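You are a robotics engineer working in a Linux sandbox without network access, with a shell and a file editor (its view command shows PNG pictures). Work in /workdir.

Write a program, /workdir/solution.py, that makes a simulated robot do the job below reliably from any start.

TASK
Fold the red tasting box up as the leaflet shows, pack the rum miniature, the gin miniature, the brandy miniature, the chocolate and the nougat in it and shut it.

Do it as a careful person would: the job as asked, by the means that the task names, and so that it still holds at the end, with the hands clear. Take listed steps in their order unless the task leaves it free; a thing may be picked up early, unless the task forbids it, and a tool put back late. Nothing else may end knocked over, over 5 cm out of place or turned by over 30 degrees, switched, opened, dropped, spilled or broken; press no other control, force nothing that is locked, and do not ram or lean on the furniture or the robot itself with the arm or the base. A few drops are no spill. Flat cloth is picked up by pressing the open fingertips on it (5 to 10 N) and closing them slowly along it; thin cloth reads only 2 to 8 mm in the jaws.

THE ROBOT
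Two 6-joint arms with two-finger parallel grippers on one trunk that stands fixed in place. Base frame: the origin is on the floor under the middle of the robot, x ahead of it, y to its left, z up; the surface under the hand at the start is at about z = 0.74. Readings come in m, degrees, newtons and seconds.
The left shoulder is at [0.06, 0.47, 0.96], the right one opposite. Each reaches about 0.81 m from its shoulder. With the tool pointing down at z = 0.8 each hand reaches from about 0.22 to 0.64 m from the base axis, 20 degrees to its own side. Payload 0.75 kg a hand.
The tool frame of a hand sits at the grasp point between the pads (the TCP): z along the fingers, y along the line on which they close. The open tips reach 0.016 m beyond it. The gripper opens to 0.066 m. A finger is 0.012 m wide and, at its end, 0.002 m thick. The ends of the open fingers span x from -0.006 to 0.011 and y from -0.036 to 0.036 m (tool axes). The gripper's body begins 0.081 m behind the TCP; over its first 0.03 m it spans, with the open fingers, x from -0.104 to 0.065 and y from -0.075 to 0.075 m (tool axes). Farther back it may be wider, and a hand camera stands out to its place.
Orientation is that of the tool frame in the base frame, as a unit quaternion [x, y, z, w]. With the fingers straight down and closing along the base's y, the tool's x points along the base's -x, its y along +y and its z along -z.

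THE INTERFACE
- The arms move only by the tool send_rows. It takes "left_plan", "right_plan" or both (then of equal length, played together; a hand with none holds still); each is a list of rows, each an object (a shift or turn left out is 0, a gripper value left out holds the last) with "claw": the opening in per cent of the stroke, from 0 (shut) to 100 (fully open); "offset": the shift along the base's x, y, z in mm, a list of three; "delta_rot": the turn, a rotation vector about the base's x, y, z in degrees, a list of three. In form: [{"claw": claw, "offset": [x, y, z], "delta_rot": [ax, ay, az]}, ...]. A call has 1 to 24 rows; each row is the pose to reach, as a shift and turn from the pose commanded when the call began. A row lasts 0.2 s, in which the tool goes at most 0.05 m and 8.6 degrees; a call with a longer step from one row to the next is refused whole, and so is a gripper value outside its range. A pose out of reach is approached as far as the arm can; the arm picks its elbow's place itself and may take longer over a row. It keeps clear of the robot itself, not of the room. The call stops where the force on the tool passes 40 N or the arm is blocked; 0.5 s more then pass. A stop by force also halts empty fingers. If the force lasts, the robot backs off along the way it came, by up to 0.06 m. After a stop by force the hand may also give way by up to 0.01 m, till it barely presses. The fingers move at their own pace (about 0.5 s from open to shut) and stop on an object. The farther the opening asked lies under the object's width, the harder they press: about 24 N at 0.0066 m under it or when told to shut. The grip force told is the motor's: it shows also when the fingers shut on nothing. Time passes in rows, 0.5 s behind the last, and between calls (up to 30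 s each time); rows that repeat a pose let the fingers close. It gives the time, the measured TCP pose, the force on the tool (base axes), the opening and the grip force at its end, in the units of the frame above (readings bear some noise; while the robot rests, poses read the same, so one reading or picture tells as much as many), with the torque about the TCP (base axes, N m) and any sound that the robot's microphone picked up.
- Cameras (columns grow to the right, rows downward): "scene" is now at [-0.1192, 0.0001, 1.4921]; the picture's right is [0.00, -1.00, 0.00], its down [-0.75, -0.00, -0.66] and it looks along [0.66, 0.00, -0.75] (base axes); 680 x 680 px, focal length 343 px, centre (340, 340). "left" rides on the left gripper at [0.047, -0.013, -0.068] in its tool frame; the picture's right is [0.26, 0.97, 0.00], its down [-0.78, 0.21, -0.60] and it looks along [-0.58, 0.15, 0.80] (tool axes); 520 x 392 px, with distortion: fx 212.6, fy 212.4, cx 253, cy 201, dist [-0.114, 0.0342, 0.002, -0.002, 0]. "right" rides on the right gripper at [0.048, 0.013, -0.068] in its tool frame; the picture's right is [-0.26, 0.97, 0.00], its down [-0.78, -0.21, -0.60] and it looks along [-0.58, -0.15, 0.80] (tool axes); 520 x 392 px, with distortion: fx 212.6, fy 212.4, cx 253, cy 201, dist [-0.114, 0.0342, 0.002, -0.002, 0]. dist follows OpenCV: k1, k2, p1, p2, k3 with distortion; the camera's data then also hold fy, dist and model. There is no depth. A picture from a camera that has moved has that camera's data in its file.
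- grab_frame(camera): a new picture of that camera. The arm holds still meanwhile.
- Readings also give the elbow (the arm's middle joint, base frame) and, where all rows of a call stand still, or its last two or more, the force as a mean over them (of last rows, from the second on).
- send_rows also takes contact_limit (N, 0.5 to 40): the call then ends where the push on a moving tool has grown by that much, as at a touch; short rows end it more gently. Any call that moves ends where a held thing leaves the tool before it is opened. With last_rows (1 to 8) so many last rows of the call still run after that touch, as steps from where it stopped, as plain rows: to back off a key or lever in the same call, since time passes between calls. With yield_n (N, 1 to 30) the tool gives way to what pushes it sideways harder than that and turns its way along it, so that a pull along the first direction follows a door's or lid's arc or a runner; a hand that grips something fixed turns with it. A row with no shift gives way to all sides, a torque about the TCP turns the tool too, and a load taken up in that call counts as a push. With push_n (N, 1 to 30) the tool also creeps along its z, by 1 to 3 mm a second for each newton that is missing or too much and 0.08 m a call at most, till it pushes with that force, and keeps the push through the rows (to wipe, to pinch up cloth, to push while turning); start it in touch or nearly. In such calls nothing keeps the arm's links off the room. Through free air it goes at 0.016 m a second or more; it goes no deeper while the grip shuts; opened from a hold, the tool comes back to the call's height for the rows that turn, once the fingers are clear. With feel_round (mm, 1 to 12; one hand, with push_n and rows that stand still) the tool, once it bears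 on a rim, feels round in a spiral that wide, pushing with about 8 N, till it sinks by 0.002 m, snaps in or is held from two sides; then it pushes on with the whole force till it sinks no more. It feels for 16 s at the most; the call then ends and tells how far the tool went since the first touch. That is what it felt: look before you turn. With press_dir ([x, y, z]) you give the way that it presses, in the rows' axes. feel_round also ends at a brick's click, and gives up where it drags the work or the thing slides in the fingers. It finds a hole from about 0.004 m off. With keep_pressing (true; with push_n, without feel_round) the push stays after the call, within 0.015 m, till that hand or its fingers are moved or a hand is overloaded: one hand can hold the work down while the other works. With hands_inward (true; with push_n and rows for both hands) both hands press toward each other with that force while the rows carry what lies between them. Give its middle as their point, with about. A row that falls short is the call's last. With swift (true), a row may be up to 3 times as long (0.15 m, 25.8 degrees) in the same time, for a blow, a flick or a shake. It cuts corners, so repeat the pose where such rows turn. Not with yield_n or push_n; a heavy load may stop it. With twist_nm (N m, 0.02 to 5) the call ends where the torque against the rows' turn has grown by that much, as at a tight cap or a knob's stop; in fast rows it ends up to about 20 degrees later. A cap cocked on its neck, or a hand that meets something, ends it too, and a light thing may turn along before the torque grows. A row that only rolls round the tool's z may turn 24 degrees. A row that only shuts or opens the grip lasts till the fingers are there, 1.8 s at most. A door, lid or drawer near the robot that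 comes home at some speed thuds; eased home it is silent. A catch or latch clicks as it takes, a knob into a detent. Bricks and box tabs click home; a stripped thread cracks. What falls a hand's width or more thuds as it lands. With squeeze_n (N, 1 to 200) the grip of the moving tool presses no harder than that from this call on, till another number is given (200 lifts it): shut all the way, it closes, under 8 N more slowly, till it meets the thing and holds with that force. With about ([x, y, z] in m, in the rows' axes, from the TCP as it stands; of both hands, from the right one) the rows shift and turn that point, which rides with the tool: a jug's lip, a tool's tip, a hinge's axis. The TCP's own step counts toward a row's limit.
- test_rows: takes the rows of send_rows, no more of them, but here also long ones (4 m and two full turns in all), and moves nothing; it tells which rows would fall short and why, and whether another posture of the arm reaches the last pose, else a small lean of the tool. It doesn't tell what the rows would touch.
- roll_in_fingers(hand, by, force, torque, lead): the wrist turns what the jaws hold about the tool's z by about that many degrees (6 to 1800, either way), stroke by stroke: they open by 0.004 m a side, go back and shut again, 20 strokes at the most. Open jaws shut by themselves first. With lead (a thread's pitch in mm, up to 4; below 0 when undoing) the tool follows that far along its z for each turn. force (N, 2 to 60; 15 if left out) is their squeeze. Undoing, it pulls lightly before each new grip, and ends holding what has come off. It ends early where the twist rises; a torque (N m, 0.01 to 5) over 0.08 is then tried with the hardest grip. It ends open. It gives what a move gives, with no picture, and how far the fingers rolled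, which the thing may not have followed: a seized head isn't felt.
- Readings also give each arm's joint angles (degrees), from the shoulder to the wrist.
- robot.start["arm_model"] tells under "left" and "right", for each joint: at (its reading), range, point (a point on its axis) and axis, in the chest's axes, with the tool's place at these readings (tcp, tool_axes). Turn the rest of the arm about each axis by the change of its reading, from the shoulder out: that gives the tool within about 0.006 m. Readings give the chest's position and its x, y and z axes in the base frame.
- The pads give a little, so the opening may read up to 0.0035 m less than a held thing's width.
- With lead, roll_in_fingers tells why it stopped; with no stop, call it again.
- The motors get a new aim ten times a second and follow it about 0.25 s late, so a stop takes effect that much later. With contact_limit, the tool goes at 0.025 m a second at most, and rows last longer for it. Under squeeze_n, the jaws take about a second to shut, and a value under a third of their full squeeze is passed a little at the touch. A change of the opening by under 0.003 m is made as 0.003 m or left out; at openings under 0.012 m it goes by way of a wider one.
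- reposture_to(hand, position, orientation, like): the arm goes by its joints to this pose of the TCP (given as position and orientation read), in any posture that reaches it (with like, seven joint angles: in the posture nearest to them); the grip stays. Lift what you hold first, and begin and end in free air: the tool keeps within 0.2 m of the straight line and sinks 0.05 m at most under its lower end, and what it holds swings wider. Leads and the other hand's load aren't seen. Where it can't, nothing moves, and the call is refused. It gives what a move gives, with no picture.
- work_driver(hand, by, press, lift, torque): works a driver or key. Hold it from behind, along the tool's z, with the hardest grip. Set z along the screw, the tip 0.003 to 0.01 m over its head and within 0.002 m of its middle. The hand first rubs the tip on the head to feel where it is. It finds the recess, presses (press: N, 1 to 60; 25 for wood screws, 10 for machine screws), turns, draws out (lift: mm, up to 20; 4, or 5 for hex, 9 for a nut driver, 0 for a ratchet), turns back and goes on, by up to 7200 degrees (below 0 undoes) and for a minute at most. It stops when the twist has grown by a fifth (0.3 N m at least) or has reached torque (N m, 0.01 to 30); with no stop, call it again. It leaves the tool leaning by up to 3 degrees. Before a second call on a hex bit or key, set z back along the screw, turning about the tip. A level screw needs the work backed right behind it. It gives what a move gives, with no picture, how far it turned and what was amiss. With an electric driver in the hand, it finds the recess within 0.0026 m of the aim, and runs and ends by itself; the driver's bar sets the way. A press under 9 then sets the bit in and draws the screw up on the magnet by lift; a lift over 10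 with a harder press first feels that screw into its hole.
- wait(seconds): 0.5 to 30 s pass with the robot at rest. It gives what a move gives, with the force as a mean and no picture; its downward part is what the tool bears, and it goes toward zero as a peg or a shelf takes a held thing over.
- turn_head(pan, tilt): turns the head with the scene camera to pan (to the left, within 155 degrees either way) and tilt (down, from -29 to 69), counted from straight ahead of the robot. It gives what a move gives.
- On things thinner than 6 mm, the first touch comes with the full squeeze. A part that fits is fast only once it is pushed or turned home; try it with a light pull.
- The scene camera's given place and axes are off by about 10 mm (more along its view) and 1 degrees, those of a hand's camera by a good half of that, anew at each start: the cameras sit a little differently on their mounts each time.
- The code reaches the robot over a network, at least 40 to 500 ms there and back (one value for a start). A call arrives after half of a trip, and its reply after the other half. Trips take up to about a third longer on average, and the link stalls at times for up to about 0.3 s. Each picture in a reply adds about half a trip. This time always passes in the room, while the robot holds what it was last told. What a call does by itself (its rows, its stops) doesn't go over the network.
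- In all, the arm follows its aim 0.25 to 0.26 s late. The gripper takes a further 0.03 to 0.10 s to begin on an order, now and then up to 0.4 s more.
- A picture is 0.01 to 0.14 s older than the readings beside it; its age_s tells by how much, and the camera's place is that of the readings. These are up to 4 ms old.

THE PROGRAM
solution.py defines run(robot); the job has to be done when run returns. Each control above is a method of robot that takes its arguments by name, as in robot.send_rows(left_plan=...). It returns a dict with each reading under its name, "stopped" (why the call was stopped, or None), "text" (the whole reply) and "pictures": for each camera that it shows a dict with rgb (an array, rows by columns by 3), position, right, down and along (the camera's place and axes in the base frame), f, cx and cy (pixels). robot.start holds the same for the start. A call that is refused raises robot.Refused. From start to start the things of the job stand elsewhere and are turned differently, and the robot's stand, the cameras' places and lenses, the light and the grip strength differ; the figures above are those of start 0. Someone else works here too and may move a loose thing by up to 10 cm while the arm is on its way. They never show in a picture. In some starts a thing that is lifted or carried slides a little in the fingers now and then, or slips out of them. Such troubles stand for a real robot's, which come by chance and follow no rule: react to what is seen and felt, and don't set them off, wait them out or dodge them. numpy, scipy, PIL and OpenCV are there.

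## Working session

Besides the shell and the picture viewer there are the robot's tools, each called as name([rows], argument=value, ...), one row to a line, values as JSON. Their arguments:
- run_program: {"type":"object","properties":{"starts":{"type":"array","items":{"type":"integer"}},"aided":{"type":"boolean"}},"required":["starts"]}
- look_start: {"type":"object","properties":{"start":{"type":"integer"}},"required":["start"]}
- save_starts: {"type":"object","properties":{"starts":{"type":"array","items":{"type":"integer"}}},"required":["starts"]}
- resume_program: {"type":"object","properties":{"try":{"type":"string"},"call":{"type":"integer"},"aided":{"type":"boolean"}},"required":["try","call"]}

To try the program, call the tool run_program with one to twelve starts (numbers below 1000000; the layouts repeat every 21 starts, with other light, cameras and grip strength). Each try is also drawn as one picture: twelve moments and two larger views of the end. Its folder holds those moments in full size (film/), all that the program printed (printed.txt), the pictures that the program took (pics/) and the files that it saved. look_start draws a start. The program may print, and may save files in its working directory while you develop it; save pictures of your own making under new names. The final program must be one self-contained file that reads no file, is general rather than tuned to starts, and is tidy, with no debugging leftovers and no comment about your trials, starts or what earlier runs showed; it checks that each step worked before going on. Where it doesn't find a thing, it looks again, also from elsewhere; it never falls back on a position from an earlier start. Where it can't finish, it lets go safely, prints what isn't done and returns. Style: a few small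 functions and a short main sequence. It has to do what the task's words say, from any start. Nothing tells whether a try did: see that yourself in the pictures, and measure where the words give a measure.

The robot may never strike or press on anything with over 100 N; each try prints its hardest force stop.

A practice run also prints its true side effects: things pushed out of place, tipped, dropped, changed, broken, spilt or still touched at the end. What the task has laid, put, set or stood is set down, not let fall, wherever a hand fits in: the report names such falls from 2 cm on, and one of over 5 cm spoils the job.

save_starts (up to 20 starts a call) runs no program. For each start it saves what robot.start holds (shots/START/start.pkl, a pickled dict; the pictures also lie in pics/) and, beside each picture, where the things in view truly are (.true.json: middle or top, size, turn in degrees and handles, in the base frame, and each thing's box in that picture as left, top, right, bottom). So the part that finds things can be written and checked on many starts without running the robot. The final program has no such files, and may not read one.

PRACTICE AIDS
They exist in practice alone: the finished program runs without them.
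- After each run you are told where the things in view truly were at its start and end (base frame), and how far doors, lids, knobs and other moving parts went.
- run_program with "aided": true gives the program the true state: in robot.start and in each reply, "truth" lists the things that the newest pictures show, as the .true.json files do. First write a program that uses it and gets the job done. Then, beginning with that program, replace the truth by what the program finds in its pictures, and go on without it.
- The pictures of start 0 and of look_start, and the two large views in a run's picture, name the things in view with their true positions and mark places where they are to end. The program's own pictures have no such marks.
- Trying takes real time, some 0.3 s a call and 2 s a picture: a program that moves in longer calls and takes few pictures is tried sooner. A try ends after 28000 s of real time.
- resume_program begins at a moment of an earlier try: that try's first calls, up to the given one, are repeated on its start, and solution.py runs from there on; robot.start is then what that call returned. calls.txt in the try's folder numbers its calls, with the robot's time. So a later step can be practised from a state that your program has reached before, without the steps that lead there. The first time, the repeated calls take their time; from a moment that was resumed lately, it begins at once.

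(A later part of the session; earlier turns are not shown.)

```bash
cd /workdir && wc -l src/*
```

```text
  209 src/a_base.py
  231 src/b_see.py
  319 src/c_rig.py
  320 src/d_fold.py
  112 src/dev.py
  319 src/e_pack.py
 1510 total
```

```bash
cd /workdir && cat src/d_fold.py
```

```text
# ------------------------------------------------------------------------------------------------ folding
Crease = namedtuple("Crease", "at out facing width")
GRIP_REACH = 20


def near(a, b, mm, degrees):
    """Whether two places (x, y, yaw, ...) are about the same."""
    return np.hypot(a[0] - b[0], a[1] - b[1]) < mm and abs(wrapped(a[2] - b[2])) < degrees


def clear_view(rig, but=None, height=110):
    for arm in rig.arms:
        if arm is not but:
            arm.step_aside(height)


def drag_path(rig, arm, goal):
    """The path of a shut hand that presses on the box and drags it to a goal, its fingers trailing where there is room."""
    poses = [lying(*state) for state in np.linspace(rig.box[:3], goal, 9)]

    def option(across, along, lean):
        points = [origin + axes @ [across, along, BOARD] for origin, axes in poses]
        force = 8 * (points[-1] - points[0]) / (np.linalg.norm(points[-1] - points[0]) + 3) - 13 * UP
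        aims = [tip_aim(point, frame(leaning(-X, lean), x=arm.side * Y), force=force)._replace(on_box=False) for point in points]
        return min(arm.room(*aims), 12) + 0.2 * lean - 0.01 * abs(across), aims

    inside = 5 if 20 < rig.angle("front") < 80 else -35
    alongs = (inside + 250,) if arm is rig.left else (inside, -150) if rig.angle("inner") < 5 else (inside,)
    return max((option(across, along, lean) for along in alongs for across in (0, -30, 30, -62, 62) for lean in (0, 20)),
               key=lambda o: o[0])[1]


def bring(rig, x, y, mm=12, degrees=4):
    """Slides the box under the fingertips to a place, square to the robot."""
    for tries in range(8):
        if near(rig.box, (x, y, 0), mm, degrees):
            return
        before, mm = rig.box[:3].copy(), min(mm, 14)
        paths = {arm: drag_path(rig, arm, before + (1.05 + 0.15 * tries) * ([x, y, 0] - before)) for arm in rig.arms}
        rooms = {arm: arm.room(*path) for arm, path in paths.items()}
        paths = {arm: path for arm, path in paths.items() if rooms[arm] >= min(0, max(rooms.values()))}
        for arm in rig.arms:
            arm.travel(shifted(paths[arm][0], 65 * UP)) if arm in paths else arm.step_aside()
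        rig.follow()
        if near(rig.box, before, 8, 4):
            try:
                rig.move({arm: [shifted(path[0], 4 * UP), shifted(path[0], 3 * UP), path[0]] for arm, path in paths.items()})
                rig.move({arm: path + path[-1:] * 2 for arm, path in paths.items()}, step=12, push_n=11, press_dir=[0, 0, -1])
            except Halted:
                pass
            rig.move({arm: [shifted(arm.here(), 3 * UP), shifted(arm.here(), 65 * UP)] for arm in paths}, step=15)
            rig.follow()
    raise Failed("the box won't slide to its place")


def straddle(crease, inset, tilt, opening, rise=0.0, press=0.0, shove=0.0, twist=0.0):
    """The hand across a crease: one fingertip on the board inset from it, the hand's body tilted inward."""
    axes = frame(leaning(crease.out, tilt), x=crease.facing)
    return tip_aim(crease.at - inset * crease.out + UP * (BOARD / 2 + rise + 2.4 * sind(tilt)), axes, opening,
                   -np.sign(axes[:, 1] @ crease.out), -press * UP - shove * crease.out, twist * np.cross(crease.out, UP))


def pinch(crease, angle, press, twist=0.0):
    """The shut hand over the edge of a panel that stands at angle, pressing its crease down."""
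    along = crease.out * cosd(angle) + UP * sind(angle)
    return tip_aim(crease.at + GRIP_REACH * along, frame(-along, x=crease.facing), force=-press * UP,
                   twist=np.cross(twist * crease.out + GRIP_REACH * press * along, UP))


def crease_of(arm, name, along):
    """The crease of a panel that lies flat, at a point along it, with the hand turned the easier way round."""
    _, at, out, outline = PANELS["rim" if name == "inner" else name]
    run, width = np.abs(np.cross(out, UP)), 53 if name == "inner" else ((outline - at) @ out).max()
    return max((Crease(at + along * run + BOARD / 2 * UP, out, s * run, width) for s in (1, -1)),
               key=lambda crease: arm.room(*[straddle(crease, 0, tilt, OPEN) for tilt in (0, 25, 48)]))


def prise(rig, arm, crease, angle):
    """Pins the board beside a crease with one fingertip and levers the panel's edge up with the other."""
    opening, tilt = 9 + crease.width * cosd(angle), -3 if angle < 6 else 0
    wide = min(OPEN, opening + 10 * (angle > 6))
    arm.go(straddle(crease, 5, 0, wide, 25))
    arm.settle(straddle(crease, 5, tilt / 2, wide, 4))
    down = straddle(crease, 5, tilt, opening, press=20, shove=2)
    down = down._replace(load=down.load * [1, 1, 1, 0.6, 0.6, 0.6])
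    arm.work(down, down, *opened(down, 0), squeeze_n=13)
    for tilt in (14, 28, 42):
        arm.work(*opened(straddle(crease, 0, tilt, arm.width, press=21, shove=5, twist=250), 0, 1), swing=2.5)
        if arm.grip < 4 or arm.width < 8:
            return
    rig.wait(3)


def overbend(rig, arm, crease, angle, seconds):
    """Takes a raised panel by its faces and holds it bent far over, so that it springs back to nearly upright."""
    reach = crease.width * cosd(angle)
    opening, inset = min(OPEN, 16 + abs(reach)), 6 + max(0, -reach) - 12 * max(0, cosd(angle))
    arm.go(straddle(crease, inset, 0, opening, 55))
    arm.settle(straddle(crease, inset, 0, opening, GRIP_REACH * sind(angle) - 1.5), 1.2)
    arm.work(*opened(arm.aim, 0), squeeze_n=200)
    arm.work(pinch(crease, 90, 4, 100), *[pinch(crease, a, 7, 200) for a in (105, 120, 137)], swing=4)
    rig.wait(seconds)
    arm.work(pinch(crease, 115, 4), pinch(crease, 92, 2))


def fold_up(rig, arm, name, along, station, enough, seconds=0):
    """Raises a flat panel, with the box at a station, till it stays at least at the angle enough."""
    for _ in range(10):
        bring(rig, *station, 5)
        clear_view(rig, arm)
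        crease = crease_of(arm, name, along)
        hover = straddle(crease, 5, 0, 50, 58)
        if np.linalg.norm(rig.in_room(hover).place - arm.aim.place) > 30:
            arm.travel(hover)
            rig.follow(arm)
        if not near(rig.box, (*station[:2], 0), station[2] + 5, 7):
            continue
        bending = rig.angle(name) > 27
        try:
            overbend(rig, arm, crease, rig.angle(name), seconds) if bending else prise(rig, arm, crease, rig.angle(name))
        except Halted:
            pass
        arm.let_go(40 if bending else OPEN, 45)
        arm.travel(hover)
        rig.expect({name: 80 if bending else 22}, 25)
        rig.follow(arm)
        if rig.angle(name) > enough:
            return
    raise Failed(f"the {name} won't stay up")


def hold_down(arm, point, axes, opening, newtons):
    press = tip_aim(np.array(point, float), axes, opening, force=-newtons * UP)
    arm.travel(shifted(press, 80 * UP))
    arm.go(shifted(press, 4 * UP))
    arm.work(press)


def fold_sides(rig):
    fold_up(rig, rig.right, "near side", -20, (430, -118, 15), 72, 15)
    fold_up(rig, rig.right, "far side", -30, (335, -100, 25), 72, 15)


def on_ear(side, end, flip, angle, opening, rise=0.0, off=0.0):
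    """The hand over the top edge of an ear that has swung in by angle."""
    along = np.array([-side * sind(angle), end * cosd(angle), 0])
    return tip_aim([side * (101.5 + off), end * 73.5, 32 + rise] + 35 * along, frame(-UP, x=flip * along), opening)


def fold_ear(rig, arm, side, end):
    """Takes an ear by its faces and swings it in, well past square; false if it wasn't in the fingers throughout."""
    flip = max((1, -1), key=lambda f: arm.room(*[on_ear(side, end, f, a, 0) for a in range(0, 151, 15)]))
    arm.travel(on_ear(side, end, flip, 0, 34, 45, 5))
    rig.follow(arm)
    try:
        arm.settle(on_ear(side, end, flip, 0, 34, 24, 5), 2)
        arm.work(on_ear(side, end, flip, 0, 34, 0, 5), *opened(on_ear(side, end, flip, 0, 0, 0, 4), 0), squeeze_n=20)
        held = arm.width > 1
        if held:
            arm.work(*[on_ear(side, end, flip, a, 0) for a in range(10, 151, 20)], swing=7)
            rig.wait(5)
            held = arm.width > 1
            arm.work(*[on_ear(side, end, flip, a, 0) for a in (130, 110, 90)], swing=7)
    except Halted:
        held = False
    arm.let_go(30, 55)
    return held


def fold_ears(rig):
    bring(rig, 364, 4)
    for arm, holder, end, word, along in ((rig.right, rig.left, -1, "front", 200), (rig.left, rig.right, 1, "back", -150)):
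        arm.step_aside()
        hold_down(holder, (10, along, BOARD), frame(-UP, x=holder.side * Y), OPEN, 12)
        for side, tag in ((1, "far"), (-1, "near")):
            if not any(fold_ear(rig, arm, side, end) for _ in range(3)):
                raise Failed(f"the {tag} {word} ear won't fold")
            rig.expect({f"{tag} {word} ear": 86}, 5)
        holder.let_go()
    clear_view(rig)
    rig.follow()


def at_front(x, u, z, lean, opening, finger, force=(0, 0)):
    """A fingertip u inside the front crease and z over it; finger 1 is the one toward the lid."""
    return tip_aim(np.array([x, u - 76.5, z + BOARD / 2]), frame(leaning(Y, lean), x=-X), opening, finger, (0, *force))


def fork(upper, lower, force):
    """The two fingertips at two points (u, z) about the front wall."""
    gap = np.subtract(upper, lower)
    return at_front(60, *upper, np.degrees(np.arctan2(gap[1], gap[0])), np.hypot(*gap), 1, force)


def raise_front(rig, arm):
    """Hooks a finger under the inner wall's raised edge and sweeps the front wall upright."""
    arm.travel(at_front(0, -125, 60, 48, 60, -1))
    arm.go(at_front(0, -120, 9, 48, 60, -1))
    arm.settle(at_front(0, -112, 3, 48, 60, -1), 1.2)
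    arm.work(*[at_front(0, u, z, lean, 60, -1, force) for u, z, lean, force in (
        (-70, 4, 48, (2, 0)), (-58, 22, 52, (3, 4)), (-40, 40, 55, (5, 4)), (-18, 48, 55, (5, 1)), (-5, 50, 55, (5, 0)))], step=10)
    rig.wait(3)
    arm.work(at_front(0, -50, 62, 55, 60, -1), at_front(0, -105, 80, 55, 60, -1), at_front(30, -115, 60, 55, 0, -1), step=20)


def roll_over(rig, arm, holder):
    """Holds the front wall upright with one finger and rolls the inner wall over it with the other."""
    arm.go(at_front(60, -100, 24, 55, 0, -1), at_front(60, -60, 22, 55, 0, -1), step=20)
    arm.work(at_front(60, -28, 28, 60, 0, -1, (3, 2)), at_front(60, -12, 36, 65, 0, -1, (6, 0)),
             at_front(60, -12, 36, 65, 42, -1, (6, 0)), fork((20, 72), (-6, 36), (5, -3)), step=6)
    for upper, lower, force in (((33, 58), (-7, 34), (3, -9)), ((24, 52), (-11, 32), (-5, -10)), ((22, 38), (-9, 28), (-3, -10))):
        arm.work(fork(upper, lower, force), step=6)
    holder.let_go(0, 100)
    holder.go(shifted(holder.aim, 100 * Y))
    holder.travel(shifted(on_ridge(-72, 4, 0), [-20, 190, 45]))
    arm.work(fork((20, 23), (-5, 20), (0, -10)), step=4)
    arm.work(fork((13, 13), (-4, 13), (0, -6)), step=4)


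def on_ridge(x, u, newtons):
    return tip_aim(np.array([x, u - 76.5, 54]), frame(leaning(X - 0.2 * Y, 11), x=Y), force=newtons * (0.06 * Y - UP))


def latch(rig, arm, presser):
    """Presses on the rolled wall's ridge while the fingers stroke the inner wall down, till its tabs click."""
    clicks, pinching = rig.clicks, arm.aim._replace(opening=0)
    presser.go(shifted(on_ridge(-72, 4, 0), [-20, 50, 35]))
    presser.settle(shifted(on_ridge(-72, 4, 0), 20 * UP), 2)
    arm.work(*[pinching] * 8, squeeze_n=9)
    presser.settle(shifted(on_ridge(-72, 4, 0), 7 * UP))
    for newtons in (26, 30, 33):
        arm.work(*[pinching] * 6, squeeze_n=3)
        presser.work(*[on_ridge(-72, 4, f) for f in (5, 10, 14, 18, 21, 24, newtons - 1, newtons, newtons, newtons)])
        rig.wait(4)
        arm.work(shifted(pinching, -6 * UP)._replace(load=np.r_[-12 * UP, 0, 0, 0]), step=2, squeeze_n=7)
        if rig.clicks > clicks:
            break
        arm.work(pinching._replace(opening=14), pinching._replace(opening=14))
    arm.work(*opened(pinching, 30), squeeze_n=200)
    presser.work(shifted(on_ridge(-72, 4, 0), 10 * UP), shifted(on_ridge(-72, 4, 0), [-20, 50, 35]))
    return rig.clicks > clicks


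def fold_front(rig):
    arm, holder, station = rig.right, rig.left, (368, 15)
    fold_up(rig, arm, "inner", 0, (360, 4, 18), 12)
    for _ in range(4):
        bring(rig, *station)
        try:
            arm.travel(at_front(0, -135, 70, 48, 60, -1))
            hold_down(holder, (0, 15, BOARD), frame(leaning(-Y, 30), x=-Y), 40, 14)
            rig.follow(slack=40)
            if rig.angle("front") < 20:
                raise_front(rig, arm)
            roll_over(rig, arm, holder)
            latched = latch(rig, arm, holder)
        except Halted:
            latched = False
            holder.let_go()
        arm.let_go()
        clear_view(rig, height=150)
        rig.expect({name: 88 for name in BOX_STATE if name.endswith(("side", "ear"))}, 3)
        rig.expect({"front": 90, "rim": 82, "inner": 98} if latched else {"front": 60, "rim": 35, "inner": 65}, 2 if latched else 6)
        rig.follow()
        if latched:
            hold_down(arm, (0, -68, 51), frame(-UP, x=-Y), 0, 18)
            arm.let_go(0)
            return rig.expect({"rim": 89, "inner": 90}, 1)
    raise Failed("the inner wall's tabs won't click into their slots")


def crease_wings_and_flap(rig):
    for name, along, station in (("far wing", 10, (360, 15, 30)), ("flap", 0, (365, 10, 35)), ("near wing", 10, (442, 15, 16))):
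        fold_up(rig, rig.left, name, along, station, 70, 8)


def lid_point(back, lid, r, off=0.0, x=0.0):
    """A point r from the lid's crease and off outside its middle plane, the lid's direction and its outward normal."""
    wall, along, outward = (Y * cosd(a) + UP * sind(a) for a in (back, back + lid, back + lid - 90))
    return [x, 76.5, BOARD / 2] + 47.5 * wall + r * along + off * outward, along, outward


def on_wing(flip, back, opening, rise=0.0, pull=0.0, lid=0.0):
    """The fingers on the near wing's faces, which pivots in them as the back wall rises."""
    point, along, outward = lid_point(back, lid, 105, 0, -97.3)
    up, slant = -outward * sind(81) - X * cosd(81), 90 - 0.67 * back - lid
    behind = cosd(slant) * along + sind(slant) * up
    return tip_aim(point + 25 * up + rise * behind, frame(-behind, y=flip * np.cross(along, up)), opening, force=pull * along)


def raise_back(rig):
    """Lifts the lid by its near wing, keeping it taut so that the back wall's crease takes the whole bend."""
    arm, holder = rig.left, rig.right
    bring(rig, 385, 15)
    for _ in range(3):
        start = rig.angle("back")
        flip = max((1, -1), key=lambda f: arm.room(*[on_wing(f, a, 0) for a in (0, 45, 90)]))
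        arm.travel(on_wing(flip, start, 30, 50), 110 + 2 * start)
        hold_down(holder, (20, 10, BOARD), frame(leaning(Y, 20), x=Y), 40, 12)
        rig.follow(arm, 40)
        try:
            arm.settle(on_wing(flip, start, 30), 2)
            arm.work(*opened(arm.aim, 0, 5), squeeze_n=16)
            arm.work(*[on_wing(flip, a, 0, pull=3) for a in np.linspace(start, 90, 10)], on_wing(flip, 90, 0, pull=3, lid=3), step=15)
            rig.wait(5)
            arm.work(*[on_wing(flip, a, 0) for a in (80, 70, 60, 50)], step=15)
        except Halted:
            pass
        arm.work(*opened(arm.aim, 25), arm.reachable(shifted(arm.aim._replace(opening=25), -50 * arm.aim.axes[:, 2])), step=15, squeeze_n=200)
        arm.step_aside(230)
        holder.let_go(40)
        holder.step_aside()
        rig.expect({"back": 42}, 25)
        rig.expect({"lid": 1}, 2)
        rig.follow()
        if rig.angle("back") > 30:
            return
    raise Failed("the back wall won't stay up")
```

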